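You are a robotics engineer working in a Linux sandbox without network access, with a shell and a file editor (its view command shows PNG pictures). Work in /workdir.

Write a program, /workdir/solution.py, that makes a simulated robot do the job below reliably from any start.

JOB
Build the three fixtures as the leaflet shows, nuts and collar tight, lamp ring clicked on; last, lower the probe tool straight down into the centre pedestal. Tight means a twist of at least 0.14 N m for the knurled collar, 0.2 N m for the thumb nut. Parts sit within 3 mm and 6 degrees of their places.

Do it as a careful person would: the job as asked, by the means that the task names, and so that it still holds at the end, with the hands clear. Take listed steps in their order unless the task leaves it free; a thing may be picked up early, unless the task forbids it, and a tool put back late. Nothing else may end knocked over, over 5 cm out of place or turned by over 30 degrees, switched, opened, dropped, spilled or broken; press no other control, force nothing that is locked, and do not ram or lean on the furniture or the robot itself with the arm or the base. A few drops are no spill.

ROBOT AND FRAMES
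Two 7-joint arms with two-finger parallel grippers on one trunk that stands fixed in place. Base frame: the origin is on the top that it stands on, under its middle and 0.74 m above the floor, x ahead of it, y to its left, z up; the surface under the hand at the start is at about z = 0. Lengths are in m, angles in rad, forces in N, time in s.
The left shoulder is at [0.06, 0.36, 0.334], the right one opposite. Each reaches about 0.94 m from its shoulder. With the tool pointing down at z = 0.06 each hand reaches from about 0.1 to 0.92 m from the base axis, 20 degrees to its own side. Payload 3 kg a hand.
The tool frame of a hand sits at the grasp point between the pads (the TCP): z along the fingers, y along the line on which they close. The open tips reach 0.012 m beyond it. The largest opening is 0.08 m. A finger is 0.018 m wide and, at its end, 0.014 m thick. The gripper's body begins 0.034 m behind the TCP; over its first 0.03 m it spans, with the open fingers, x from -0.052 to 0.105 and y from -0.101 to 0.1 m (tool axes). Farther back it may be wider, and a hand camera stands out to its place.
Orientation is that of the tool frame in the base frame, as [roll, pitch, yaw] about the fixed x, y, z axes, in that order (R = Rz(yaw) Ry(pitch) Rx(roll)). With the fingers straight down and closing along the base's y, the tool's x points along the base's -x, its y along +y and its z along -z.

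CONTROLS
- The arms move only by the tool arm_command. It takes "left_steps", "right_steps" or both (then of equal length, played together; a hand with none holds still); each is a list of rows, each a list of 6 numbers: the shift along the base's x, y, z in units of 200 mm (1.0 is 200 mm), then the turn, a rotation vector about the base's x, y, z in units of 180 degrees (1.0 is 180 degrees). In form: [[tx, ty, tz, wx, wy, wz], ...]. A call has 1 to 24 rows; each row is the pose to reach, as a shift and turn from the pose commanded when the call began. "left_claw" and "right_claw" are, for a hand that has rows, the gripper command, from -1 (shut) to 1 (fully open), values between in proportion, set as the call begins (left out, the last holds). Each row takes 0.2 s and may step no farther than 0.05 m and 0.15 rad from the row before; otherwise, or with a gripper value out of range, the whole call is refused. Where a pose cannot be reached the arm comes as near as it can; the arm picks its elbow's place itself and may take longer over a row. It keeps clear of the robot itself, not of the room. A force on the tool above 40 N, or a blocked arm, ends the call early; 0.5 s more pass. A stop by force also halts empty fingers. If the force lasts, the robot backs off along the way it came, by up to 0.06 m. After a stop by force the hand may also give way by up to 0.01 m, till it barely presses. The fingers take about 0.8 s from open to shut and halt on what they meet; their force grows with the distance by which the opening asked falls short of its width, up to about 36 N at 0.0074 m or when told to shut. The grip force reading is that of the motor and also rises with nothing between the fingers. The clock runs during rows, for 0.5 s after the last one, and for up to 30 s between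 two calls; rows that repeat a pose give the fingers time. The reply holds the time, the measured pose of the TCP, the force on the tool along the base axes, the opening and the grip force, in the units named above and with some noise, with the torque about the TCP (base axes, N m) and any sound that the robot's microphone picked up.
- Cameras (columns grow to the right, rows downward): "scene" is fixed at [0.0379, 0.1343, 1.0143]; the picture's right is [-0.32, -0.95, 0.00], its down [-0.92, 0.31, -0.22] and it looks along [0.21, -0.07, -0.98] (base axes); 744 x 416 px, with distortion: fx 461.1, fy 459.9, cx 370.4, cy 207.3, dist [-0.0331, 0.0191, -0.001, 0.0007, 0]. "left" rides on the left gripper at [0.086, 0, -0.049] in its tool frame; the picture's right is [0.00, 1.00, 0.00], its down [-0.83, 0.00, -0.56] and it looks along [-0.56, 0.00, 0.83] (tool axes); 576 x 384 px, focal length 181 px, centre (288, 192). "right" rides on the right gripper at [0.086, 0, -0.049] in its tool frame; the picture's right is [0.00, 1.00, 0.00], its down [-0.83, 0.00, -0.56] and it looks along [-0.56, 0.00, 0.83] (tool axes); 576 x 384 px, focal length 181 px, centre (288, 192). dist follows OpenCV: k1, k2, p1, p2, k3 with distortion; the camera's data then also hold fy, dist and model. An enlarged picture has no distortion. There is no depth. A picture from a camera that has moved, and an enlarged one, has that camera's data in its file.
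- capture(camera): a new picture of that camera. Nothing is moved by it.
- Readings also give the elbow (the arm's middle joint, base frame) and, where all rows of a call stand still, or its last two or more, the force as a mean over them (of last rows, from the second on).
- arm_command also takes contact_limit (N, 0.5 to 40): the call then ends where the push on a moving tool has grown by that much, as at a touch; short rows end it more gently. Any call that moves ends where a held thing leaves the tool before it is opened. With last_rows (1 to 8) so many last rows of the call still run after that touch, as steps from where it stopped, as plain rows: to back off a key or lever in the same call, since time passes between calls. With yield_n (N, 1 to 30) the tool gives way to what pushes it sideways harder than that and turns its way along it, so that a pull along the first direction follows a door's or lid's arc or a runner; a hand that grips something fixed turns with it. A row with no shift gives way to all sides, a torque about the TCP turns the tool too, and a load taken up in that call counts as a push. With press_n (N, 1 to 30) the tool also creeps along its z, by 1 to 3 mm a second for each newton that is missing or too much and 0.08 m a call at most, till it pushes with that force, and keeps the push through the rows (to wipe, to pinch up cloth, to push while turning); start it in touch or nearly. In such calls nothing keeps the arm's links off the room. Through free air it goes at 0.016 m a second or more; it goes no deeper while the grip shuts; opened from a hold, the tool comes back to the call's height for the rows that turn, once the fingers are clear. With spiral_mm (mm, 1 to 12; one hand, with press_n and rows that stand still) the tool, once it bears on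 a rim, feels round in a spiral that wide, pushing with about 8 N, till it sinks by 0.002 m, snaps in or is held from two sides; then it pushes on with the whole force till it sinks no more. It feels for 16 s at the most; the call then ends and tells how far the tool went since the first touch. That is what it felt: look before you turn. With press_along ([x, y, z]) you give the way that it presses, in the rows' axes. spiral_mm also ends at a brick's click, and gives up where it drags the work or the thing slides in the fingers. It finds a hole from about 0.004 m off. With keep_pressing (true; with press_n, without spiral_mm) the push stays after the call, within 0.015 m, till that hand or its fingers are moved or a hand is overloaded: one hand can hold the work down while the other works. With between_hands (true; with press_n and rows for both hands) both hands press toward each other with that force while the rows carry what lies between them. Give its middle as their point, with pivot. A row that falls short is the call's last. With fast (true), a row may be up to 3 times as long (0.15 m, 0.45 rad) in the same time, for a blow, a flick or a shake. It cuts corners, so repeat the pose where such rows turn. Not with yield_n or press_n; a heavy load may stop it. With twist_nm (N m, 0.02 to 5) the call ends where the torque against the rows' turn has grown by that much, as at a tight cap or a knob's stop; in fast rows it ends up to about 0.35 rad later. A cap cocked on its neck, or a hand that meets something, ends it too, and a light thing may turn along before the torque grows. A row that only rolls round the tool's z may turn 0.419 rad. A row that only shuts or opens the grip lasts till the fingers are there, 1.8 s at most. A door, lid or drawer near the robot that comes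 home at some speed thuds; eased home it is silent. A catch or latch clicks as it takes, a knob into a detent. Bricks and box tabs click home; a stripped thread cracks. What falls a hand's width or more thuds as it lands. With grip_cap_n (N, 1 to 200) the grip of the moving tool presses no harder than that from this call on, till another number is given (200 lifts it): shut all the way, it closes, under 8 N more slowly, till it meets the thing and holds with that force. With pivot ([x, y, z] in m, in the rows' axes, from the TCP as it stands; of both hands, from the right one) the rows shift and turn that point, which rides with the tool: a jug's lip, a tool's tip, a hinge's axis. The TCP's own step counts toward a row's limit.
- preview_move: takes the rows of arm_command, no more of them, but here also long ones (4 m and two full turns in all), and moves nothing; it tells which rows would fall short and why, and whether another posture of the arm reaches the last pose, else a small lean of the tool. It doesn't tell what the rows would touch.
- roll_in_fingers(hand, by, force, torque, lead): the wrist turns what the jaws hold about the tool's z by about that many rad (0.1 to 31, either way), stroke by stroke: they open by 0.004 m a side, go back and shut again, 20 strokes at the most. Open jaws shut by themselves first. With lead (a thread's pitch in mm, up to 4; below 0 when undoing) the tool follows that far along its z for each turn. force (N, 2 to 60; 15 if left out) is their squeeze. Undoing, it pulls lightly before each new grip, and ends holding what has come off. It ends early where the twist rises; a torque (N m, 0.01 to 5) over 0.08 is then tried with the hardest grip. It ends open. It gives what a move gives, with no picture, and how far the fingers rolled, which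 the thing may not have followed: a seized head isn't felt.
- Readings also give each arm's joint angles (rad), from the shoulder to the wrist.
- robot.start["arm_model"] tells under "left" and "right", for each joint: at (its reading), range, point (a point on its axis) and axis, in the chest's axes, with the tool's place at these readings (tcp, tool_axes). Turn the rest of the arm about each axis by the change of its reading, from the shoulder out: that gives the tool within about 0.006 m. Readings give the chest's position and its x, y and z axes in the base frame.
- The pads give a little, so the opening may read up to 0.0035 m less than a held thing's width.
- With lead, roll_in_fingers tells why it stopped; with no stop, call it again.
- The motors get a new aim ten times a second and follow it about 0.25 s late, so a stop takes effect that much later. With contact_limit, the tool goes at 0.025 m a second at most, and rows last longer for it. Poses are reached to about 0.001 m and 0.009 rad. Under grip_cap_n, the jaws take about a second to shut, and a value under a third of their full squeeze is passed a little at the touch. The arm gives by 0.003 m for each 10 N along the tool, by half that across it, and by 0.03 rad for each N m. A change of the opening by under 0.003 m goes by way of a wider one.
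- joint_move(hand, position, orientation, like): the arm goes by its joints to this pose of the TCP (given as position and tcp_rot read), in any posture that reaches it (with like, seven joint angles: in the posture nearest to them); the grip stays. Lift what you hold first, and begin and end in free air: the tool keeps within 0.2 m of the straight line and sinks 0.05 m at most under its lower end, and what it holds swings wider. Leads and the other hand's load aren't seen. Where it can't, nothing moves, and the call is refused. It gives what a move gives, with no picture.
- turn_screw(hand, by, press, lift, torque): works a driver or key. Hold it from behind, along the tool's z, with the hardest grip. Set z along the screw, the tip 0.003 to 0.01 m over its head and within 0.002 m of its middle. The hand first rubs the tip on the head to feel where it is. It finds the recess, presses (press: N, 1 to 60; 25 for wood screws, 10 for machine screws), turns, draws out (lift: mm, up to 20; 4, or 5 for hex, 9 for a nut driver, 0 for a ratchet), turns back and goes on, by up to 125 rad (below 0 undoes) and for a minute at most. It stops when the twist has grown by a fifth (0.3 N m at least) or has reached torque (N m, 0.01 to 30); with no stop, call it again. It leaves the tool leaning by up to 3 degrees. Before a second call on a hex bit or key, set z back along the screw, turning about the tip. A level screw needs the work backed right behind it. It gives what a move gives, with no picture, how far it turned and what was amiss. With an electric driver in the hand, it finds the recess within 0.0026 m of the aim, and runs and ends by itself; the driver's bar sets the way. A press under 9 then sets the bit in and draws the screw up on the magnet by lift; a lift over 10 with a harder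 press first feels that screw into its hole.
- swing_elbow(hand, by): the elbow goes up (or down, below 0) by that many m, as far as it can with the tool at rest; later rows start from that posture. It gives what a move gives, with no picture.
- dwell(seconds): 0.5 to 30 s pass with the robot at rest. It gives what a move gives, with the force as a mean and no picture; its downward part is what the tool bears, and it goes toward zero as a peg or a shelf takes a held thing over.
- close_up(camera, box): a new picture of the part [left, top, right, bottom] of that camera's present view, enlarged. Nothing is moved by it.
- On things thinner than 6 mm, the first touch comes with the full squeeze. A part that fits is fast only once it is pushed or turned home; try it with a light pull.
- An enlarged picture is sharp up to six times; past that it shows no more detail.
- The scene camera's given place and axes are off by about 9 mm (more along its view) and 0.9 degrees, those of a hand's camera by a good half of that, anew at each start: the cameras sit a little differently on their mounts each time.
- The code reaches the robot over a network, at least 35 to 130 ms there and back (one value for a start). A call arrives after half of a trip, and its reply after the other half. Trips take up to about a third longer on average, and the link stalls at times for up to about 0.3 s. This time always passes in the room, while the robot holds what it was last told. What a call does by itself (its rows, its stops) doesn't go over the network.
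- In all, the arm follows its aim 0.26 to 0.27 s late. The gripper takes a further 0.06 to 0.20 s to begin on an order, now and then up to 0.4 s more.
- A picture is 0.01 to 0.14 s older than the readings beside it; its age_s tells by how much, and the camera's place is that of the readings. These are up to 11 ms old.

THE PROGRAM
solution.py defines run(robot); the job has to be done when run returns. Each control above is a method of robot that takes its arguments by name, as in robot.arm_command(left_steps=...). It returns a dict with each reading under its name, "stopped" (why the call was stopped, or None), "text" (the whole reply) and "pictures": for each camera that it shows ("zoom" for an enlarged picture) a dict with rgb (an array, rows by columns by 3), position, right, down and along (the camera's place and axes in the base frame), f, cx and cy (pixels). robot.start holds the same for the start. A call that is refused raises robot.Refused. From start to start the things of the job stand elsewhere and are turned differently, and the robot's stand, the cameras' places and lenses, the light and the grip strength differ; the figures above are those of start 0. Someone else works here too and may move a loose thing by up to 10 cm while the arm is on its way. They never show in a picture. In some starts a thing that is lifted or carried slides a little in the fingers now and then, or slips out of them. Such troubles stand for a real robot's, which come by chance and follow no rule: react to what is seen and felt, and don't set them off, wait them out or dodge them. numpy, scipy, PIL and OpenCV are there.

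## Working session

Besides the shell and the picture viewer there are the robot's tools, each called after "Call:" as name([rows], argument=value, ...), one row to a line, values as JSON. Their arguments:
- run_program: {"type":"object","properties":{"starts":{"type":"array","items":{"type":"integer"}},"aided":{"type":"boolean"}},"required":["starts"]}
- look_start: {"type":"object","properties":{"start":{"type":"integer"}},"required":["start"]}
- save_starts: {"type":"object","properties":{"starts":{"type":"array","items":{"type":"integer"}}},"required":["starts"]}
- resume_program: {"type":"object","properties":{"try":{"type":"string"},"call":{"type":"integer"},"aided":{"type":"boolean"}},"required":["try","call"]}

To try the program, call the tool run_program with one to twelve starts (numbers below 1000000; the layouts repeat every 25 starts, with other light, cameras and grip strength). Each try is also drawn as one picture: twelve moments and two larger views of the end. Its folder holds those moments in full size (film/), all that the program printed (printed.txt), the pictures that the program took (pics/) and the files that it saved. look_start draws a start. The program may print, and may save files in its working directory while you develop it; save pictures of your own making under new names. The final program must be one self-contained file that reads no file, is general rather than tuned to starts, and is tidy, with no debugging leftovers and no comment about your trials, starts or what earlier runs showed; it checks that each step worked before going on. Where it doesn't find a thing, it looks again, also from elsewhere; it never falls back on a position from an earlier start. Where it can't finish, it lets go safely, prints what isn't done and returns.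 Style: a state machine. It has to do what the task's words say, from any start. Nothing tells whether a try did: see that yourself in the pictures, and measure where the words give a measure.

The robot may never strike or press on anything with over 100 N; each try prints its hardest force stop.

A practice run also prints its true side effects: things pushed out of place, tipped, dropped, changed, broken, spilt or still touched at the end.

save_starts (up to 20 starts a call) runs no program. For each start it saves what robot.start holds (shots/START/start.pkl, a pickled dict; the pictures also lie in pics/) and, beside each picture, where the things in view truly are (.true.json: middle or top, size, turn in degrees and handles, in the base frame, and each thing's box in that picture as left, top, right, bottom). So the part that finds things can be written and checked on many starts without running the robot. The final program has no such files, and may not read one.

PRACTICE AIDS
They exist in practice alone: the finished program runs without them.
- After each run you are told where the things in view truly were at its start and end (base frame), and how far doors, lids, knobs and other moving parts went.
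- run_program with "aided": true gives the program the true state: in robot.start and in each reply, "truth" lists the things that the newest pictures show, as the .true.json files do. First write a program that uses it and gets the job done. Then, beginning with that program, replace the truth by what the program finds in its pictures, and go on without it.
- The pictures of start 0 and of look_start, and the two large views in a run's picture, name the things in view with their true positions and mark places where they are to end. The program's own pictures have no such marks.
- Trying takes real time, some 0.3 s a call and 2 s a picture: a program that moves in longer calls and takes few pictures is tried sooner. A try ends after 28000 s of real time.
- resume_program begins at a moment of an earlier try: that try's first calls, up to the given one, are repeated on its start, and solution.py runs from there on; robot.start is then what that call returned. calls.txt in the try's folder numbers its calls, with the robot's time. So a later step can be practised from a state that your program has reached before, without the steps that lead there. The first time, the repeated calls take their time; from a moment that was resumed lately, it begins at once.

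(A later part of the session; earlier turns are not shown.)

View /workdir/v/a.png

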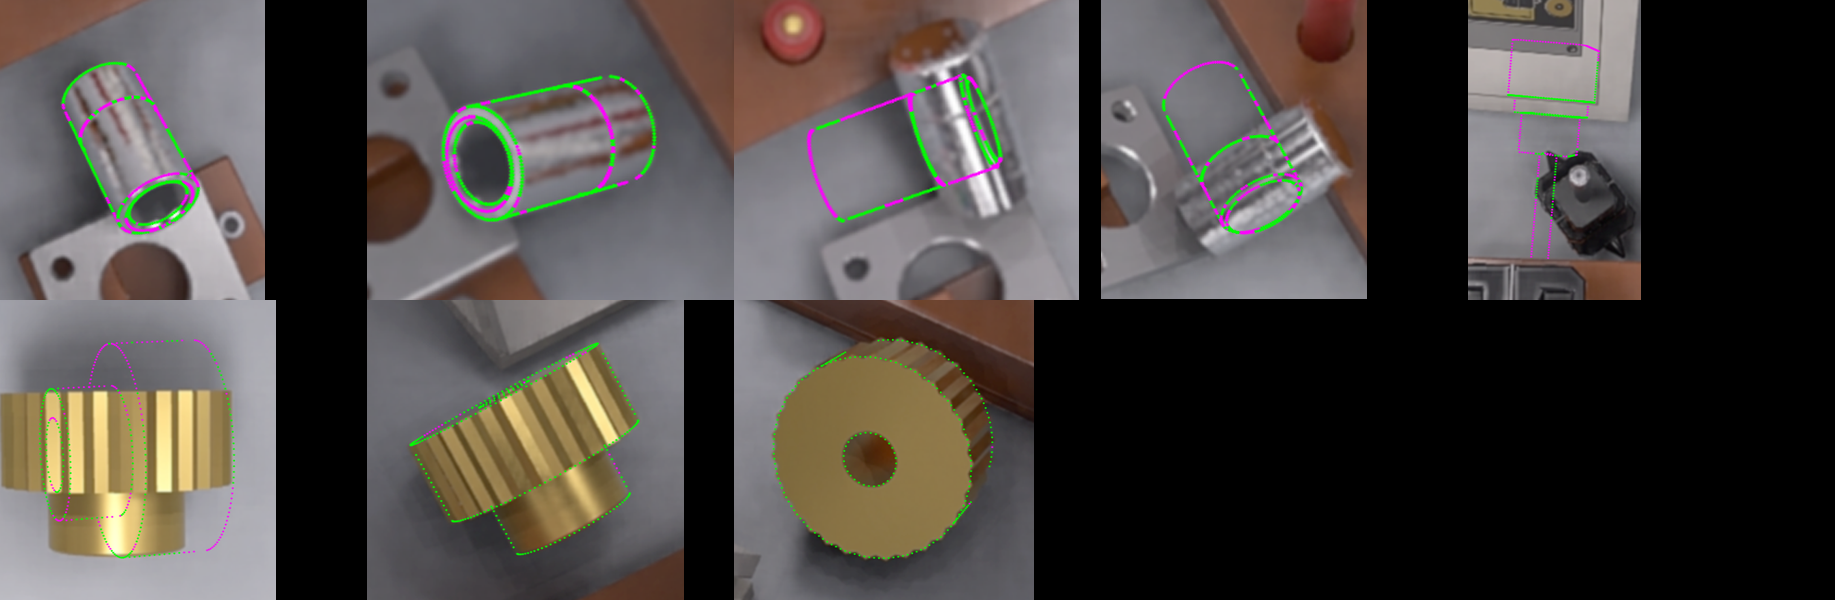

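```bash
cd /workdir && wc -l src/*.py && cat build.sh && cat src/a_head.py src/b_parts.py
```

```text
   181 src/a_head.py
   122 src/b_parts.py
   279 src/c_fit.py
   240 src/d_find.py
   264 src/e_arm.py
   406 src/f_plan.py
   515 src/g_job.py
  2007 total
#!/bin/bash
# build.sh clean | build.sh [-r statefile] [extra.py]
cd /workdir
if [ "$1" = clean ]; then cat src/[a-y]_*.py > solution.py; exit; fi
cat src/[a-y]_*.py hooks.py > solution.py
if [ "$1" = -r ]; then python3 -c "
import base64,zlib,sys
print('RESUME =',repr(base64.b64encode(zlib.compress(open('$2','rb').read())).decode()))" >> solution.py
n=$(basename $2 .pkl | sed 's/state0*//'); grep "^S$n " $(dirname $2)/log.txt; shift 2; fi
[ -n "$1" ] && cat $1 >> solution.py
python3 -m py_compile solution.py
"""Builds the three fixtures of the FIXTURE ROW leaflet with two arms and their hand cameras."""
from collections import namedtuple
from copy import copy
from enum import Enum
from functools import lru_cache
from itertools import chain, islice, product

import cv2
import numpy as np
from scipy.optimize import least_squares
from scipy.spatial import cKDTree
from scipy.spatial.transform import Rotation

MM = 0.001
DEG = np.pi / 180
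UP = np.array([0.0, 0.0, 1.0])
HANDS = ("left", "right")


# ---------------------------------------------------------------- geometry

def turn(vector):
    return Rotation.from_rotvec(vector).as_matrix()


def turn_of(matrix):
    return Rotation.from_matrix(matrix).as_rotvec()


def wrap(angle, period=2 * np.pi):
    return (angle + period / 2) % period - period / 2


def unit(vector):
    return vector / np.linalg.norm(vector, axis=-1, keepdims=True)


class Pose:
    """A rigid placement: a position p and a rotation R."""

    def __init__(self, p=(0, 0, 0), R=None):
        self.p = np.array(p, float)
        self.R = np.eye(3) if R is None else R

    @staticmethod
    def level(p, yaw):
        return Pose(p, turn(UP * yaw))

    def __mul__(self, other):
        return Pose(self.p + self.R @ other.p, self.R @ other.R)

    def inv(self):
        return Pose(-self.p @ self.R, self.R.T)

    def to_world(self, points):
        return np.asarray(points) @ self.R.T + self.p

    def to_local(self, points):
        return (np.asarray(points) - self.p) @ self.R

    def shifted(self, offset):
        return Pose(self.p + offset, self.R)

    def turned(self, rotation, about):
        """The pose turned by a rotation vector in its own axes, about a point in its own frame."""
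        R = turn(rotation)
        return self * Pose(about - R @ about, R)

    @property
    def yaw(self):
        return np.arctan2(self.R[1, 0] - self.R[0, 1], self.R[0, 0] + self.R[1, 1])

    @property
    def tilt(self):
        return np.arccos(np.clip(self.R[2, 2], -1, 1))


class Prism:
    """An upright prism with a rounded-rectangle outline, given in mm.

    kind: "solid" has edges and hides things, "bulk" only hides things,
    "rim" is the mouth of a hole, "under" one in the underside, and "line" is a printed outline.
    """

    def __init__(self, kind, u, v, half_u, half_v, corner, low, high):
        self.kind = kind
        self.centre = np.array([u, v]) * MM
        self.half = np.array([half_u, half_v]) * MM
        self.corner, self.low, self.high = corner * MM, low * MM, high * MM
        self.measures = np.r_[self.centre, self.half - self.corner, self.corner, (low + high) * MM / 2, (high - low) * MM / 2]

    def outline(self, spacing):
        """Points round the outline and the outward normal at each."""
        a, b = self.half - self.corner
        points, normals = [], []
        for k, (su, sv) in enumerate(((1, 1), (-1, 1), (-1, -1), (1, -1))):
            if self.corner > 0.4 * MM:
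                n = max(int(self.corner * np.pi / 2 / spacing), 5 if max(a, b) < 1e-6 else 1)
                angle = (k + (np.arange(n) + 0.5) / n) * np.pi / 2
                normals.append(np.c_[np.cos(angle), np.sin(angle)])
                points.append([su * a, sv * b] + self.corner * normals[-1])
            normal = np.array([(su - sv) / 2, (su + sv) / 2])
            half_side, along = (a, [1, 0]) if normal[1] else (b, [0, 1])
            n = int(2 * half_side / spacing + 0.5)
            if n:
                steps = ((np.arange(n) + 0.5) / n * 2 - 1) * half_side
                normals.append(np.tile(normal, (n, 1)))
                points.append(normal * self.half + steps[:, None] * along)
        return np.vstack(points) + self.centre, np.vstack(normals)


def box(half_u, half_v, corner, low, high, u=0, v=0, kind="solid"):
    return Prism(kind, u, v, half_u, half_v, corner, low, high)


def rod(radius, low, high, u=0, v=0, kind="solid"):
    return Prism(kind, u, v, radius, radius, radius, low, high)


def hole(radius, z, u=0, v=0):
    return Prism("rim", u, v, radius, radius, radius, z, z)


def bore(radius, u=0, v=0):
    return Prism("under", u, v, radius, radius, radius, 0, 0)


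def pocket(half_u, half_v, corner, z, u=0, v=0, kind="rim"):
    return Prism(kind, u, v, half_u, half_v, corner, z, z)


def bodies(shape):
    return [prism for prism in shape if prism.kind in ("solid", "bulk")]


def shape_size(shape):
    """How far the shape reaches from its upright axis."""
    return max(np.linalg.norm(np.abs(p.centre) + p.half - p.corner) + p.corner for p in shape)


def moved(shape, u, z):
    """A copy of the shape, shifted by so many mm."""
    return [Prism(p.kind, p.centre[0] / MM + u, p.centre[1] / MM, *p.half / MM, p.corner / MM, p.low / MM + z, p.high / MM + z)
            for p in shape]


def skin(shape, spacing=3 * MM):
    """Points spread over the walls and tops of a shape."""
    points = []
    for prism in bodies(shape):
        rim = prism.outline(spacing)[0]
        for z in np.linspace(prism.low, prism.high, int((prism.high - prism.low) / (8 * MM)) + 2):
            points.append(np.c_[rim, np.full(len(rim), z)])
        top = step_grid(*((half, 8 * MM) for half in prism.half), 0) + np.r_[prism.centre, prism.high]
        points.append(top[distance([prism], top) < 1e-6])
    return np.vstack(points)


def distance(shape, points):
    """Signed distance of each point (last axis x, y, z) from the shape."""
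    x, y, z = np.reshape(points, (-1, 3)).T.astype(np.float32, order="C")
    u, v, half_u, half_v, corner, middle, half_height = np.float32([prism.measures for prism in bodies(shape)]).T[..., None]

    def beyond(a, b):
        return np.sqrt(np.maximum(a, 0) ** 2 + np.maximum(b, 0) ** 2) + np.minimum(np.maximum(a, b), 0)

    side = beyond(np.abs(x - u) - half_u, np.abs(y - v) - half_v) - corner
    return beyond(side, np.abs(z - middle) - half_height).min(0).reshape(np.shape(points)[:-1])


def nearby(points, centre, radius):
    """Those of the points that are within the radius of the centre, seen from above."""
    return points[(points[:, 0] - centre[0]) ** 2 + (points[:, 1] - centre[1]) ** 2 < radius ** 2]


def step_grid(*ranges):
    """All combinations of the ranges, each a (limit, stride) pair or 0."""
    lines = [np.arange(-round(r[0] / r[1]), round(r[0] / r[1]) + 1) * r[1] if r else [0.0] for r in ranges]
    return np.stack(np.meshgrid(*lines, indexing="ij"), -1).reshape(-1, len(ranges))


# ---------------------------------------------------------------- the things of the job
# Sizes in mm. A thing's frame has its origin under its middle, u along the row and v away from the robot.

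class Kind:
    """What a thing looks like.

    face: the height of the outline by which it is searched for.
    period: the turn after which it looks the same (0 for a round thing).
    paint: a prism inside it, on whose outline the colour is read.
    tint: its colour against the table's, as log red/green and log blue/green.
    topples: the turns about u and v, in degrees, after which it can also lie still.
    """

    def __init__(self, name, shape, face=0, period=360, paint=None, tint=(0, 0), topples=()):
        self.name, self.shape, self.paint, self.tint = name, shape, paint, np.array(tint)
        self.face, self.period = face * MM, period * DEG
        self.height = max(prism.high for prism in shape)
        self.middle = UP * self.height / 2
        self.size = shape_size(shape)
        self.reach = np.hypot(self.size, self.height / 2)
        self.skin = skin(shape)
        self.rests = [self.grounded(Pose(-self.middle).turned(np.r_[angles, 0] * DEG, self.middle)) for angles in [(0, 0), *topples]]

    def attitudes(self, stride):
        """Poses with the thing's middle at the origin, turned every way."""
        for tilt in np.linspace(0, np.pi, round(np.pi / stride) + 1):
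            yaws = np.linspace(0, 2 * np.pi, max(round(2 * np.pi * np.sin(tilt) / stride), 1), endpoint=False)
            for yaw, spin in product(yaws, np.arange(0, max(self.period - DEG, DEG), stride)):
                yield Pose((0, 0, 0), turn(UP * yaw) @ turn([tilt, 0, 0]) @ turn(UP * spin)) * Pose(-self.middle)

    def grounded(self, pose, level=0.0):
        """The pose shifted up or down so that the thing's lowest point is at this level."""
        return pose.shifted(UP * (level - self.lowest(pose)))

    def at_rest(self, pose):
        """The thing let down to lie still in the nearest way that it can, with its middle over the origin."""
        ups = [turn(UP * yaw) @ rest.R[2] for rest in self.rests for yaw in np.arange(0, 2 * np.pi, self.period or DEG)]
        up = pose.R @ max(ups, key=lambda up: up @ pose.R[2])
        R = turn(np.cross(up, UP) / np.sinc(np.arccos(min(up[2], 1)) / np.pi)) @ pose.R
        return self.grounded(Pose(-R @ self.middle, R))

    def lowest(self, pose):
        return pose.to_world(self.skin)[:, 2].min()


SIDE, OVER = (90, 0), (180, 0)
RUST, BRASS, RED = (0.6, -0.38), (0.22, -0.7), (1.2, 0.08)
BASE_PLATE = Kind("base plate", [
    box(178.4, 58.3, 0, 0, 12, v=0.6), pocket(46.7, 26.7, 0, 12, u=-118, kind="line"),
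    pocket(31.7, 40.75, 0, 12, v=11, kind="line"), pocket(52.7, 26.7, 0, 12, u=122, kind="line"),
    rod(2.5, 12, 20.5, -158, -18, "bulk"), rod(2.5, 12, 22, -22.2, 0, "bulk"), rod(2.5, 12, 22, 22.2, 0, "bulk"),
    rod(2.5, 12, 19.5, 106, 0, "bulk"), rod(3, 12, 37, -86.2, 0, "bulk"), rod(3, 12, 38, 158.7, 0, "bulk")],
    12, 360, pocket(170, 50, 0, 10))
PARTS_RACK = Kind("parts rack", [box(84.5, 16.5, 0, 3, 13.5), box(98.5, 16.6, 0, 0, 3)],
                  13.5, 180, pocket(80, 13, 0, 8), RUST)
TOOL_RACK = Kind("tool rack", [box(84, 14, 0, 38.4, 49.5), box(98, 14, 0, 0, 3),
                               box(3, 14, 0, 3, 38.4, u=-81), box(3, 14, 0, 3, 38.4, u=81)],
                 49.5, 180, pocket(80, 11, 0, 42), RUST)
LEAFLET = Kind("leaflet", [box(210, 148.5, 0, -1, 0, v=148.5)])
LEAFLET_SLOPE = 62 * DEG
STAND = Kind("plate stand", [box(28, 15, 0, 0, 3), box(2, 15, 0, 3, 11, u=-11), box(2, 15, 0, 3, 11, u=11)],
             3, 180, pocket(25, 12, 0, 2), RUST)

ROTARY = Kind("rotary base", [
    box(46, 26, 3, 0, 12), hole(10.3, 12, -14), hole(3.7, 12, 32), hole(2.8, 12, -40, -18),
    rod(1.9, 12, 16.3, -30, 12), rod(1.9, 12, 16.3, 2, -12), bore(3.4, 32), bore(2.85, -40, -18)],
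    12, 360, pocket(42, 22, 0, 9), topples=[OVER])
NEST = Kind("nest base", [
    box(51.7, 25.8, 3, 0, 12.5), pocket(31.4, 20.45, 0, 12.6, u=-16), hole(3, 8.6, -16), hole(3.55, 12.6, 36.5),
    bore(3.45, -16), bore(3.3, 36.5)], 12.6, 360, pocket(48, 22, 0, 9), topples=[OVER])
PEDESTAL = Kind("pedestal block", [
    box(30.4, 39.9, 3, 0, 5.1), box(13.4, 13.4, 0, 5.1, 33.5, v=-11), rod(11, 33.5, 39.7, 0, -11),
    hole(8.85, 39.7, 0, -11), rod(9.1, 5.1, 15, 0, 25.3), hole(7.5, 15, 0, 25.3),
    hole(3.1, 5.1, -22.5, -11), hole(3.1, 5.1, 22.5, -11), bore(3.1, -22.5, -11), bore(3.1, 22.5, -11)],
    5.1, 360, pocket(27, 36, 0, 4), topples=[(117, 0), (0, 120), (0, -120), (-144, 0)])
HOUSING = Kind("reader housing", [
    box(30.8, 19.9, 4, 0, 14.4), pocket(26.9, 16, 2, 14.4), hole(2.9, 12.9, 16, 5)],
    14.4, 360, pocket(26, 16, 0, 12), (0.12, -0.7), [OVER])
STEEL = Kind("steel plate", [
    box(21.8, 18.85, 2, 0, 4.9), hole(10.85, 4.9), hole(2.8, 4.9, -16, 12), hole(2.8, 4.9, 16, -12),
    bore(10.85), bore(2.8, -16, 12), bore(2.8, 16, -12)], 4.9, 180, pocket(18, 15, 8, 4), topples=[OVER])
NUTS = [Kind(name, [rod(12.2, 7, 16.9), hole(3.25, 16.9), rod(7.45, 0, 7), bore(4.2)], 16.9, 0, hole(8, 15), BRASS, [(57, 0), SIDE, OVER])
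        for name in ("first thumb nut", "second thumb nut")]
BLUE_RING = Kind("blue ring", [rod(14.9, 0, 9), hole(11, 9), bore(11)], 9, 0, hole(13, 8), (-0.68, 0.56), [SIDE])
LAMP_RING = Kind("lamp ring", [rod(11.3, 0.1, 9.3), hole(3.15, 9.5), bore(9.6)], 9.5, 0, hole(7.5, 9), RED, [SIDE, OVER])
COLLAR = Kind("knurled collar", [rod(13.65, 0, 13), hole(8.8, 13), bore(11.2)], 13, 0, hole(11.2, 12), topples=[SIDE, OVER])
CELL = Kind("green cell", [rod(7.1, 17.5, 23.4), rod(2.1, 23.4, 24.8), rod(7.1, 0, 17.5), bore(6.6)],
            23.4, 0, hole(3, 22), topples=[SIDE])
CHROME = Kind("chrome barrel", [rod(9.9, 12.3, 35.3), hole(8.2, 36), hole(7.15, 35.2), rod(9.9, 1, 12.3), bore(9),
                                rod(8.7, 0, 1, kind="bulk")],
              36, 0, hole(8.5, 35), topples=[SIDE, OVER])
CORE = Kind("brass core", [rod(8.9, 23.6, 30.8), pocket(1.75, 4.5, 0, 30.8), rod(6.85, 0.9, 23.6), bore(6.1),
                           rod(5.8, 0, 1, kind="bulk")], 30.8, 180, hole(6.5, 29), BRASS, [(85, 0), OVER])
CONTACT = Kind("spring contact", [rod(5.4, 0.9, 36.7), rod(1.75, 36.7, 40.1), bore(4.6), rod(4.3, 0, 1, kind="bulk")],
               37, 0, hole(3.5, 25), RED, [SIDE])
BARREL = Kind("pedestal barrel", [rod(8.55, 0, 61.8), hole(2.4, 62), bore(5.85)], 62, 0, hole(5.5, 60), topples=[SIDE, OVER])
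PROBE = Kind("probe tool", [
    box(14.6, 9.9, 3.5, 51.5, 64), box(9.1, 7.8, 0, 47, 51.5), box(6.35, 6.35, 0, 35.4, 47), rod(1.1, 0, 35.4),
    pocket(3.8, 5.7, 0, 64, u=-8.3), pocket(3.8, 5.7, 0, 64, u=8.3), box(20.5, 1.5, 0, 54, 58, kind="bulk")],
    64, 180, pocket(11, 7, 0, 60), topples=[(87, 0), OVER])
KEY = Kind("key tool", [
    box(15.7, 10.7, 3.5, 45.2, 61.3), box(10.8, 9.1, 0, 39.6, 45.2), box(8.35, 8.35, 0, 24.5, 39.6),
    box(1.33, 3.9, 0, 0, 24.5), pocket(3.8, 5.7, 0, 61.3, u=-9.5), pocket(3.8, 5.7, 0, 61.3, u=9.5),
    box(21.5, 1.5, 0, 50, 54, kind="bulk")], 61.3, 180, pocket(12, 8, 0, 57), topples=[(84, 0), OVER])
STYLUS = Kind("stylus tool", [
    box(13.8, 10.35, 3.5, 53.6, 68.7), box(8.9, 8.9, 0, 49, 53.6), box(7.1, 7.1, 0, 38, 49), rod(2.44, 0, 38),
    pocket(3.8, 5.7, 0, 68.7, u=-7.55), pocket(3.8, 5.7, 0, 68.7, u=7.55), box(19.5, 1.5, 0, 58, 62, kind="bulk")],
    68.7, 180, pocket(10, 7, 0, 64), topples=[(84, 0), OVER])
TOOLS = (PROBE, KEY, STYLUS)

# What each rack holds: the part, its place along the rack and the height of its foot.
SLOTS = {PARTS_RACK: ((CHROME, -63, 4), (CORE, -21, 4), (CONTACT, 21, 4), (BARREL, 63, 4)),
         TOOL_RACK: ((PROBE, -56, 14.5), (KEY, 0, 25.5), (STYLUS, 56, 12))}


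class Thing:
    """A thing of some kind and where it was last seen."""

    def __init__(self, kind, pose):
        self.kind, self.pose, self.points = kind, pose, pose.to_world(kind.skin)
```

```bash
cd /workdir && cat src/c_fit.py
```

```text
# ---------------------------------------------------------------- pictures and edge fitting

class View:
    """One picture, with the place of the hand that took it and of the camera on that hand."""

    def __init__(self, picture, hand, mount, blockers=()):
        self.f = picture["f"]
        self.middle = np.array([picture["cx"], picture["cy"]]) - 0.5
        self.size = np.array(picture["rgb"].shape[1::-1])
        self.hand, self.camera = hand, hand * mount
        self.blockers, self.known, self.fields = list(blockers), np.zeros(self.size[::-1], np.float32), {}
        self.smooth = cv2.GaussianBlur(picture["rgb"].astype(np.float32), (0, 0), 0.8)
        self.grey = np.median(np.log(self.smooth[::6, ::6].reshape(-1, 3) + 8), 0)

    def behind(self, blockers):
        """The same view, with more things (pose, shape) in the way."""
        view = copy(self)
        view.blockers = self.blockers + blockers
        return view

    def among(self, things):
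        """The same view, with a mask over the leaflet and the edges of the other things, which are already accounted for."""
        view = copy(self)
        view.known, view.fields = np.zeros_like(self.known), {}
        for thing in things:
            if thing.kind is LEAFLET:
                pixels, depth = self.project(thing.points[thing.points[:, 2] > 0.02])
                if depth.max() > 0.03:
                    cv2.fillConvexPoly(view.known, cv2.convexHull(pixels[depth > 0.03].astype(np.int32)), 1)
            elif self.inside(self.project(thing.points)[0], -20).any():
                pixels, depth = self.project(thing.pose.to_world(visible_edges(thing.kind.shape, thing.pose, self, 0.6 * MM)[0]))
                for pixel, radius in zip(np.round(pixels).astype(int), np.maximum(0.7 * MM * self.f / depth, 2)):
                    cv2.circle(view.known, pixel.tolist(), round(radius), 1, -1)
        return view

    def field(self, blur):
        """The directions of the edges that are not yet accounted for, blurred by so many pixels."""
        if blur not in self.fields:
            self.fields[blur] = edge_field(self.smooth, self.known, blur)
        return self.fields[blur]

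    def project(self, points, camera=None):
        q = (camera or self.camera).to_local(points)
        depth = np.maximum(q[..., 2], 1e-3)
        return self.middle + self.f * q[..., :2] / depth[..., None], depth

    def inside(self, pixels, margin=2):
        return ((pixels >= margin) & (pixels <= self.size - 1 - margin)).all(-1)

    def sample(self, pixels, image=None):
        pixels = np.clip(pixels, -9, 9999).astype(np.float32)
        flat = pixels.reshape(len(pixels), -1, 2)
        image = self.smooth if image is None else image
        found = cv2.remap(image, flat, None, cv2.INTER_LINEAR, borderMode=cv2.BORDER_REPLICATE)
        return found.reshape(pixels.shape[:-1] + image.shape[2:])

    def on_plane(self, pixels, z):
        rays = np.c_[(np.atleast_2d(pixels) - self.middle) / self.f, np.ones(len(np.atleast_2d(pixels)))]
        rays = rays @ self.camera.R.T
        return self.camera.p + rays * ((z - self.camera.p[2]) / rays[:, 2:])


def given_camera(picture):
    axes = np.array([picture["right"], picture["down"], picture["along"]], float).T
    return Pose(picture["position"], Rotation.from_matrix(axes).as_matrix())


RAY_STEPS = np.array([1.2, 2.2, 3.5, 5, 7, 10, 13, 17, 21, 26, 32, 38, 45, 53, 62, 72]) * MM


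def hidden(points, eye, pose, shape, margin):
    """Which points the shape at this pose hides from the eye."""
    points, eye = pose.to_local(points), pose.to_local(eye)
    rays, covered = unit(eye - points), np.zeros(len(points), bool)
    gaps = distance(shape, points[:, None] + rays[:, None] * (np.array([9, 27, 45, 63]) * MM)[:, None])
    near = gaps.min(1, initial=1) < 9 * MM + margin
    covered[near] = distance(shape, points[near, None] + rays[near, None] * RAY_STEPS[:, None]).min(1, initial=1) < margin
    return covered


def visible_edges(shape, pose, view, spacing):
    """The shape's edge points that the view sees: points and tangents (part frame), prism numbers."""
    eye = pose.to_local(view.camera.p)
    points, tangents, owners = [], [], []
    for number, prism in enumerate(shape):
        if prism.kind == "bulk":
            continue
        xy, normals = prism.outline(spacing)
        along = np.c_[-normals[:, 1], normals[:, 0], np.zeros(len(xy))]
        facing = ((eye[:2] - xy) * normals).sum(1) > 0.15 * np.abs(eye[2] - prism.low)
        every = np.ones(len(xy), bool)
        face_on = (eye[2] > prism.high) != (prism.kind == "under")
        rings = [(prism.high, every if face_on else facing & (prism.kind == "solid"))]
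        if prism.kind == "solid":
            rings.append((prism.low, facing if eye[2] > prism.low else every))
            fine, outward = prism.outline(0.15 * MM if prism.corner > 0.4 * MM else spacing)
            if (np.abs(eye[:2] - prism.centre) > prism.half).any():
                ahead = prism.centre - eye[:2]
                rays = fine - eye[:2]
                bearing = np.arctan2(rays @ [-ahead[1], ahead[0]], rays @ ahead)
                heights = np.arange(prism.low + 0.8 * MM, prism.high - 0.7 * MM, spacing)
                if np.linalg.norm(ahead) > 0.3 * abs(eye[2] - prism.high):
                    for k in (bearing.argmin(), bearing.argmax()):
                        points.append(np.c_[np.tile(fine[k], (len(heights), 1)), heights])
                        tangents.append(np.tile(UP, (len(heights), 1)))
                        owners.append(np.full(len(heights), number))
        for z, keep in rings:
            points.append(np.c_[xy, np.full(len(xy), z)][keep])
            tangents.append(along[keep])
            owners.append(np.full(keep.sum(), number))
    points, tangents, owners = np.vstack(points), np.vstack(tangents), np.concatenate(owners)
    world = pose.to_world(points)
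    recessed = np.array([prism.kind == "rim" for prism in shape])[owners] & (distance(shape, points) < -MM)
    keep = view.inside(view.project(world)[0], 4) & (recessed | ~hidden(world, view.camera.p, pose, shape, -0.25 * MM))
    for other_pose, other_shape in view.blockers:
        keep &= ~hidden(world, view.camera.p, other_pose, other_shape, 0.5 * MM)
    return points[keep], tangents[keep], owners[keep]


class Edges:
    """The edge strength across each visible edge point of a shape in one view."""

    def __init__(self, shape, pose, view, reach, spacing):
        self.view = view
        self.points, tangents, self.owners = visible_edges(shape, pose, view, spacing)
        if len(self.points) == 0:
            return
        world = pose.to_world(self.points)
        self.pixels, depth = view.project(world)
        along = unit(view.project(world + tangents @ pose.R.T * 0.1 * MM)[0] - self.pixels + 1e-9)
        self.normals = along[:, ::-1] * [1, -1]
        self.scale = depth / view.f
        width = min(reach / np.median(self.scale) + 1.5, 110)
        self.offsets = np.arange(-round(2 * width), round(2 * width) + 1) / 2
        wide = np.arange(-round(2 * width) - 6, round(2 * width) + 7) / 2
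        spots = self.pixels[:, None] + wide[:, None] * self.normals[:, None]
        profile = sum(view.sample(spots + k * along[:, None]) for k in (-1.5, 0, 1.5)) / 3
        before, after = profile[:, 3:-9], profile[:, 9:-3]
        self.response = np.linalg.norm(after - before, axis=-1)
        level = np.maximum(np.linalg.norm(before, axis=-1), np.linalg.norm(after, axis=-1))
        self.strength = self.response / (level + 40)
        printed = np.array([prism.kind == "line" for prism in shape])[self.owners]
        if printed.any():
            grey = profile[printed].mean(-1)
            self.response[printed] = (grey[:, :-12] + grey[:, 12:]) / 2 - grey[:, 6:-6]
            sides = np.minimum(grey[:, :-12], grey[:, 12:])
            self.strength[printed] = np.maximum(sides - grey[:, 6:-6], 0) / (sides + 25)
        self.strength *= view.inside(spots[:, 6:-6]) * (1 - view.sample(spots[:, 6:-6], view.known))

    def match(self, reach):
        """For each point the best edge near it: its pixel and how much it counts."""
        r, rows = self.response, np.arange(len(self.points))
        peak = np.zeros(r.shape, bool)
        peak[:, 1:-1] = (r[:, 1:-1] >= r[:, :-2]) & (r[:, 1:-1] > r[:, 2:])
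        distance = self.offsets * self.scale[:, None]
        width = np.maximum(reach, 1.5 * self.scale)[:, None]
        merit = peak * self.strength / (self.strength + 0.25) * np.exp(-(distance / width) ** 2)
        k = np.clip(merit.argmax(1), 1, r.shape[1] - 2)
        left, top, right = r[rows, k - 1], r[rows, k], r[rows, k + 1]
        nudge = np.clip((left - right) / np.minimum(2 * (left - 2 * top + right), -1e-6), -0.5, 0.5)
        self.found = self.pixels + (self.offsets[k] + nudge / 2)[:, None] * self.normals
        self.weight = np.clip((self.strength[rows, k] - 0.025) / 0.07, 0, 1) * peak[rows, k]

    def errors(self, pose, camera=None):
        pixels = self.view.project(pose.to_world(self.points), camera)[0]
        return ((pixels - self.found) * self.normals).sum(1) * self.scale


def nudged(pose, step, axes, pivot):
    """The pose shifted and turned by a step of six numbers, given along axes and about a pivot."""
    R = turn(axes @ step[3:])
    return Pose(pivot + R @ (pose.p - pivot) + axes @ step[:3], R @ pose.R)


# The share of a shape's edges that a picture confirms by chance.
CHANCE = 0.38


class Fit:
    """A fitted pose, with the share of the expected edges that the pictures confirm."""

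    def __init__(self, pose, support, count):
        self.pose, self.support, self.count = pose, support, count

    @property
    def evidence(self):
        """By how many points the confirmed edges outweigh the missing ones."""
        return (self.support - CHANCE) * self.count


def fit_shape(shape, guess, views, spread, reach=1.5 * MM, axes=None, pivot=None):
    """Fits a shape to the edges in the views. spread: how far each of the six freedoms may be off."""
    axes = np.eye(3) if axes is None else axes
    pivot = guess.p if pivot is None else pivot
    spread = np.maximum(np.array(spread, float), 1e-7)
    spacing = np.clip(shape_size(shape) / 25, 0.6 * MM, 5 * MM)
    step = np.zeros(6)
    reaches = [r for r in np.array([5, 3, 2, 1.2, 0.8]) * MM if r < reach]
    for reach in [reach] + reaches + [0.5 * MM, 0.4 * MM]:
        pose = nudged(guess, step, axes, pivot)
        sets = [Edges(shape, pose, view, 1.5 * reach, spacing) for view in views]
        sets = [edges for edges in sets if len(edges.points)]
        if not sets:
            return Fit(guess, 0.0, 0)
        for edges in sets:
            edges.match(reach)
        weight = np.concatenate([edges.weight for edges in sets])
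        pixel = np.concatenate([edges.scale for edges in sets])

        def errors(trial):
            placed = nudged(guess, trial, axes, pivot)
            return np.concatenate([edges.errors(placed) for edges in sets])

        error = errors(step)
        slope = np.array([errors(step + 1e-5 * e) - error for e in np.eye(6)]).T / 1e-5
        noise = np.maximum(reach / 2.5, 0.6 * pixel)
        change = np.zeros(6)
        for _ in range(6):
            w = 0.15 * weight / (noise ** 2 + (error + slope @ change) ** 2)
            system = slope.T @ (slope * w[:, None]) + np.diag(spread ** -2)
            change = np.linalg.solve(system, -slope.T @ (w * error) - step / spread ** 2)
        step = step + change
    confirmed = (np.abs(errors(step)) < np.maximum(0.45 * MM, 1.1 * pixel)) * np.minimum(2 * weight, 1)
    known = np.concatenate([edges.view.sample(edges.pixels, edges.view.known) for edges in sets])
    return Fit(nudged(guess, step, axes, pivot), float(np.mean(np.maximum(confirmed, known * CHANCE))), len(confirmed))


def scan_scores(shape, guess, views, steps, axes, pivot, blur=0.45 * MM):
    """How well the shape's edges match after each of many small steps (rows of six numbers)."""
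    score = np.zeros(len(steps))
    for view in views:
        points, tangents, _ = visible_edges(shape, guess, view, max(shape_size(shape) / 14, 2.2 * blur))
        if len(points) == 0:
            continue
        world = guess.to_world(points)
        pixels = view.project(world)[0]
        along = unit(view.project(world + tangents @ guess.R.T * 0.1 * MM)[0] - pixels + 1e-9)
        doubled = np.float32([along[:, 1] ** 2 - along[:, 0] ** 2, -2 * along[:, 0] * along[:, 1]])
        field = view.field(round(max(blur * view.f / view.project(pivot)[1], 0.7), 1))
        for rotation in np.unique(steps[:, 3:], axis=0):
            chosen = np.flatnonzero((steps[:, 3:] == rotation).all(1))
            turned = view.camera.to_local(nudged(guess, np.r_[0, 0, 0, rotation], axes, pivot).to_world(points))
            x, y, z = np.float32(turned.T[:, None]) + np.float32(steps[chosen, :3] @ axes.T @ view.camera.R).T[..., None]
            scale = view.f / np.maximum(z, 1e-3)
            found = cv2.remap(field, x * scale + float(view.middle[0]), y * scale + float(view.middle[1]), cv2.INTER_LINEAR)
            score[chosen] += np.maximum(found[..., 0] * doubled[0] + found[..., 1] * doubled[1], 0).mean(1)
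    return score


def scan_shape(shape, guess, views, steps, axes=None, pivot=None, keep=1):
    """Tries many small steps (rows of six numbers) and returns the poses whose edges match best."""
    axes = np.eye(3) if axes is None else axes
    pivot = guess.p if pivot is None else pivot
    size, score = shape_size(shape), scan_scores(shape, guess, views, steps, axes, pivot)
    weights = np.array([1, 1, 1, size, size, size])
    best = []
    while len(best) < keep and score.max() > -1:
        k = score.argmax()
        best.append(nudged(guess, steps[k], axes, pivot))
        score[np.linalg.norm((steps - steps[k]) * weights, axis=1) < 2.2 * MM] = -1
    return best or [guess]


def edge_field(image, known, blur):
    """Edge direction at each pixel as a doubled angle, its length saturating with contrast."""
    gx, gy = (cv2.Sobel(image, cv2.CV_32F, *d, ksize=3, scale=0.125) for d in ((1, 0), (0, 1)))
    xx, yy, xy = (gx * gx).sum(-1), (gy * gy).sum(-1), (gx * gy).sum(-1)
    floor = (0.03 * np.linalg.norm(image, axis=-1) + 1.5) ** 2
    field = np.dstack([xx - yy, 2 * xy]) * ((1 - known) / (xx + yy + floor))[..., None]
    return cv2.GaussianBlur(field.astype(np.float32), (0, 0), blur)


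def search_shape(shape, guess, views, steps, spread, axes=None, pivot=None, keep=3):
    """A scan followed by a fit of its best results."""
    starts = scan_shape(shape, guess, views, steps, axes, pivot, keep)
    fits = [fit_shape(shape, start, views, spread, 1.2 * MM, axes, pivot) for start in starts]
    return max(fits, key=lambda fit: fit.support)
```

```bash
cd /workdir && cat src/d_find.py
```

```text
# ---------------------------------------------------------------- searching the table

def tint_match(kind, colours, view):
    """How well colours (0 to 255) agree with the kind's tint, from 0 to 1."""
    logs = np.log(colours + 8) - view.grey
    tints = logs[..., ::2] - logs[..., 1:2]
    if not kind.tint.any():
        return np.clip(2 - np.linalg.norm(tints, axis=-1) / 0.16, 0, 1)
    way = unit(kind.tint)
    along, across = tints @ way, np.abs(tints @ [-way[1], way[0]])
    return np.clip(along / (0.25 * kind.tint @ way), 0, 1) * np.clip(2 - across / (0.22 * np.abs(along) + 0.02), 0, 1)


def paint_points(kind):
    xy = kind.paint.outline(kind.size / 12)[0]
    return np.c_[xy, np.full(len(xy), kind.paint.high)]


def tint_share(kind, pose, views):
    """The share of the thing's surface that shows its colour."""
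    points = pose.to_world(paint_points(kind))
    shares = [np.zeros(1)]
    for view in views:
        pixels = view.project(points)[0]
        shares.append(tint_match(kind, view.sample(pixels), view)[view.inside(pixels)])
    return np.concatenate(shares).mean()


def flatten(kind, views, z, low, high, pitch):
    """Edge directions and tint of the views on the level plane at height z; rows run along x."""
    xs, ys = (np.arange(low[k], high[k], pitch) for k in (0, 1))
    grid = np.stack(np.broadcast_arrays(xs[:, None], ys[None, :], z), -1)
    layers = np.zeros((3,) + grid.shape[:2], np.float32)
    for view in views:
        pixels = view.project(grid)[0]
        seen = view.inside(pixels, -0.5)
        if seen.any():
            image = view.sample(pixels)
            layers[:2, seen] = edge_field(image, view.sample(pixels, view.known), 1.1)[seen].T
            layers[2, seen] = tint_match(kind, image[seen], view)
    return layers


def template(points, normals, paint, half, pitch):
    """What the layers of flatten() hold round a thing with these edge points and points of its colour."""
    kernel = np.zeros((2 * half + 1, 2 * half + 1, 3), np.float32)
    doubled = np.c_[normals[:, 1] ** 2 - normals[:, 0] ** 2, 2 * normals[:, 0] * normals[:, 1]]
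    edge_cells, paint_cells = (tuple(np.clip(np.round(xy / pitch + half), 0, 2 * half).astype(int).T) for xy in (points, paint))
    np.add.at(kernel[..., :2], edge_cells, doubled / max(len(points), 1))
    np.add.at(kernel[..., 2], paint_cells, 0.5 / len(paint))
    return kernel


def best_matches(layers, templates, radius, count=12):
    """Where the templates match the layers best: scores, cells and the numbers of the templates."""
    scores = [sum(cv2.filter2D(layers[k], -1, kernel[..., k], borderType=cv2.BORDER_CONSTANT) for k in range(3)) for kernel in templates]
    best, numbers = np.max(scores, 0), np.argmax(scores, 0)
    for _ in range(count):
        i, j = np.unravel_index(best.argmax(), best.shape)
        if best[i, j] < 0.5:
            return
        yield best[i, j], np.array([i, j]), numbers[i, j]
        best[max(i - radius, 0):i + radius + 1, max(j - radius, 0):j + radius + 1] = 0


def candidates(kind, views, zone):
    """Level poses in the zone (two corners) at which edges and tint best match the thing's face."""
    pitch = MM if kind.size < 25 * MM else 1.5 * MM if kind.size < 90 * MM else 3 * MM
    low, high = np.min(zone, 0) - kind.size, np.max(zone, 0) + kind.size
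    yaws = np.arange(0, kind.period, 2.5 * pitch / kind.size) if kind.period else np.zeros(1)
    face = [p.outline(pitch / 2) for p in kind.shape if p.kind not in ("bulk", "under") and abs(p.high - kind.face) < 2 * MM]
    outline = [np.vstack(x) for x in zip(*face)] + [kind.paint.outline(pitch)[0]]
    templates = (template(*(xy @ turn(UP * yaw)[:2, :2].T for xy in outline), int(kind.size / pitch) + 2, pitch) for yaw in yaws)
    for _, cell, number in best_matches(flatten(kind, views, kind.face, low, high, pitch), templates, int(0.3 * kind.size / pitch) + 2):
        yield Pose.level(np.r_[low + cell * pitch, 0], yaws[number])


def lying_candidates(kind, rest, view):
    """Scores and poses at which edges and tint in the view best match the thing as it looks when it lies in this way."""
    pitch, foot = MM if kind.reach < 25 * MM else 1.5 * MM, 6 * MM
    z = foot + rest.to_world(kind.middle)[2]
    corners = view.on_plane(view.size * [(0, 0), (0, 1), (1, 0), (1, 1), (0.5, 0.5)], z)[:, :2]
    centre = corners[-1]
    low, high = np.maximum(corners.min(0), centre - 0.16), np.minimum(corners.max(0), centre + 0.16)
    span = 2 * np.pi if np.sin(rest.tilt) > 0.1 else kind.period
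    yaws = np.arange(0, span, 2.5 * pitch / kind.reach) if span else np.zeros(1)
    free = copy(view)
    free.blockers = []

    def look(yaw):
        pose = Pose.level(np.r_[centre, foot], yaw) * rest
        points, tangents, _ = visible_edges(kind.shape, pose, free, pitch)
        points, ahead, paint = (view.on_plane(view.project(pose.to_world(local))[0], z)[:, :2] - centre
                                for local in (points, points + tangents * 0.1 * MM, paint_points(kind)))
        return template(points, unit(ahead - points + 1e-12)[:, ::-1] * [1, -1], paint, int(1.3 * kind.reach / pitch), pitch)

    matches = best_matches(flatten(kind, [view], z, low, high, pitch), map(look, yaws), int(0.4 * kind.reach / pitch) + 2, 4)
    return [(score, Pose.level(np.r_[low + cell * pitch, foot], yaws[number]) * rest) for score, cell, number in matches]


def clashes(kind, pose, things):
    """Whether a thing at this pose would stand in, or right under, one of the others."""
    points = pose.to_world(kind.skin[::3])
    for other in things:
        local = other.pose.to_local(points)
        if other.kind is LEAFLET:
            inside = (np.abs(local[:, 0]) < 0.215) & (local[:, 2] < 0)
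        else:
            inside = distance(other.kind.shape, local) < -2 * MM
        if inside.mean() > 0.08:
            return True
    return False


def propped(kind, pose, eye, things):
    """The lowest pose on the same line of sight at which the thing is clear of the table and the others, or None."""
    middle = pose.to_world(kind.middle)
    close = [thing for thing in things if len(nearby(thing.points, middle, kind.reach + 0.04))]
    poses = (pose.shifted((eye - middle) / (eye - middle)[2] * (height - kind.lowest(pose))) for height in np.arange(0, 0.056, 2 * MM))
    return next((pose for pose in poses if not clashes(kind, pose.shifted(-UP * 1.5 * MM), close)), None)


def spins(kind, pose):
    """The pose, and the turns of it about its own axis in which only small features differ."""
    stride = 20 * DEG if kind is CORE and pose.tilt < 30 * DEG else np.pi
    return [pose * Pose.level((0, 0, 0), yaw) for yaw in np.arange(0, max(kind.period - DEG, DEG), stride)]


def lookalikes(kind, pose):
    """The poses in which the thing has much the same outline."""
    poses = [pose]
    if pose.tilt > 30 * DEG or kind.rests[-1].tilt > 170 * DEG:
        poses.append(pose.turned([0, np.pi, 0], kind.middle))
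    return [spin for each in poses for spin in spins(kind, each)]


def plausible(kind, poses, views, things, share=0.5):
    """Those of the poses that show the thing's colour and are not taken by other things."""
    return (pose for pose in poses if tint_share(kind, pose, views) > share and not clashes(kind, pose, things))


def find_loose(kind, views, zone, things):
    """The best fit of a loose part that stands on the table, or None."""
    spread = [3 * MM, 3 * MM, 0.2 * MM, 0.002, 0.002, 0.1]
    if kind is STEEL:
        spread[2:5] = 10 * MM, 0.3, 0.3
    fits = []
    for start in islice(plausible(kind, candidates(kind, views, zone), views, things), 3):
        fits += [fit_shape(kind.shape, pose, views, spread, 2 * MM) for pose in spins(kind, start)]
        if max(fit.support for fit in fits) > 0.72:
            break
    return max((fit for fit in fits if fit.support > 0.42), key=lambda fit: fit.support, default=None)


def find_lying(kind, rest, views, things):
    """Fits of a part that lies in about this way, on the table or on other things."""
    matches = sorted((match for view in views for match in lying_candidates(kind, rest, view)), key=lambda match: -match[0])
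    starts = filter(None, (propped(kind, pose, views[0].camera.p, things) for _, pose in matches if tint_share(kind, pose, views) > 0.4))
    spread = [3 * MM, 3 * MM, 2 * MM, 0.15, 0.15, 0.1]
    return [fit_shape(kind.shape, start, views, spread, 2 * MM, pivot=start.to_world(kind.middle)) for start in islice(starts, 2)]


def find_slanted(kind, start, views, shift, swing, keep):
    """The best fit of a part that may be so far from the start in any direction, and tipped by so much."""
    steps = step_grid(*[(shift, 1.5 * MM)] * 3, *[(swing, 8 * DEG)] * 2, 0)
    axes = start.R if not kind.period else np.eye(3)
    return search_shape(kind.shape, start, views, steps, [3 * MM] * 3 + [0.15] * 3, axes, start.to_world(kind.middle), keep)


def find_tumbled(kind, middle, views):
    """The best fit of a part that lies in any way, with its middle near this point."""
    steps, tried = step_grid(*[(16 * MM, kind.reach / 8)] * 3, 0, 0, 0), []
    for attitude in kind.attitudes((20 if kind.period else 15) * DEG):
        pose = attitude.shifted(middle)
        scores = scan_scores(kind.shape, pose, views, steps, np.eye(3), middle, kind.reach / 18)
        scores[steps[:, 2] < -kind.lowest(pose) - 5 * MM] = 0
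        tried.append((scores.max(), pose.shifted(steps[scores.argmax(), :3])))
    starts = sorted(tried, key=lambda entry: -entry[0])[:16]
    return max((find_slanted(kind, start, views, 3 * MM, 8 * DEG, 1) for _, start in starts), key=lambda fit: fit.evidence)


def find_rack(kind, views, zone, things):
    """The best fit of a rack together with what it holds, or None."""
    shape = kind.shape + [prism for part, u, z in SLOTS.get(kind, ()) for prism in moved(part.shape, u, z)]
    steps = step_grid((27 * MM, 1.5 * MM), (18 * MM, 1.5 * MM), 0, 0, 0, (3 * DEG, 1.5 * DEG))
    starts = plausible(kind, candidates(kind, views, zone), views, things, 0.25)
    fits = [search_shape(shape, start * Pose.level((0, 0, 0), yaw), views, steps,
                         [3 * MM, 3 * MM, 0.2 * MM, 0.002, 0.002, 0.05], start.R, keep=1)
            for start in islice(starts, 2) for yaw in ((0, np.pi) if kind in SLOTS else (0,))]
    return max((fit for fit in fits if fit.support > 0.4), key=lambda fit: fit.support, default=None)


def find_plate(views):
    """The level pose of the base plate, if all the views agree on it, or None."""
    steps = step_grid((15 * MM, 1.5 * MM), (15 * MM, 1.5 * MM), (8 * MM, 4 * MM), 0, 0, 0)
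    zone = np.array([(0.15, -0.3), (0.5, 0.3)])
    for start in chain(*(islice(candidates(BASE_PLATE, [view], zone), 3) for view in views)):
        pose = Pose.level(start.p, wrap(start.yaw + np.pi / 2, np.pi) - np.pi / 2)
        fits = [search_shape(BASE_PLATE.shape, pose, [view], steps, [0.01, 0.01, 0.01, 0.02, 0.02, 0.03], keep=1) for view in views]
        if np.mean([fit.support for fit in fits]) > 0.54:
            return Pose.level(np.mean([fit.pose.p for fit in fits], 0) * [1, 1, 0], np.mean([fit.pose.yaw for fit in fits]))
    return None


def find_leaflet(views, plate):
    """The best fit of the leaflet, which stands beyond the base plate and faces the robot."""
    guess = plate * Pose((0, 0.17, 0), turn([LEAFLET_SLOPE, 0, 0]))
    steps = step_grid((0.2, 4 * MM), (0.075, 3 * MM), 0, 0, 0, (18 * DEG, DEG))
    spread = [5 * MM, 5 * MM, 0.3 * MM, 0.02, 0.002, 0.03]
    starts = scan_shape(LEAFLET.shape, guess, views, steps, plate.R, keep=4)
    return max((fit_shape(LEAFLET.shape, start, views, spread, 4 * MM, plate.R) for start in starts), key=lambda fit: fit.support)


def calibrate(views, plate):
    """Where the camera sits on its mount and where the base plate lies, from views of the plate's lines."""
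    sets = []
    for view in views:
        steps = step_grid((18 * MM, 1.5 * MM), (18 * MM, 1.5 * MM), (8 * MM, 4 * MM), 0, 0, 0)
        fit = search_shape(BASE_PLATE.shape, plate, [view], steps, [0.01, 0.01, 0.01, 0.02, 0.02, 0.03], pivot=view.hand.p * [1, 1, 0])
        if fit.support > 0.45:
            edges = Edges(BASE_PLATE.shape, fit.pose, view, MM, 3 * MM)
            edges.match(0.5 * MM)
            edges.weight *= (np.abs(edges.errors(fit.pose)) < 0.4 * MM) * np.where(edges.owners > 0, 1, 0.1)
            sets.append(edges)
    if len(sets) < len(views) - 1:
        return None
    spread = np.array([8 * MM] * 3 + [DEG] * 3 + [20 * MM, 20 * MM, 0.2 * MM, 0.1 * DEG, 0.1 * DEG, 3 * DEG])

    def placed(x):
        return CAMERA * Pose(x[:3], turn(x[3:6])), nudged(plate, x[6:], np.eye(3), plate.p)

    def errors(x):
        mount, pose = placed(x)
        misses = [e.errors(pose, e.view.hand * mount) * e.weight / np.linalg.norm(e.weight) for e in sets]
        return np.r_[np.concatenate(misses) / (0.12 * MM), x / spread]

    solved = least_squares(errors, np.zeros(12), x_scale=spread)
    return placed(solved.x)
```

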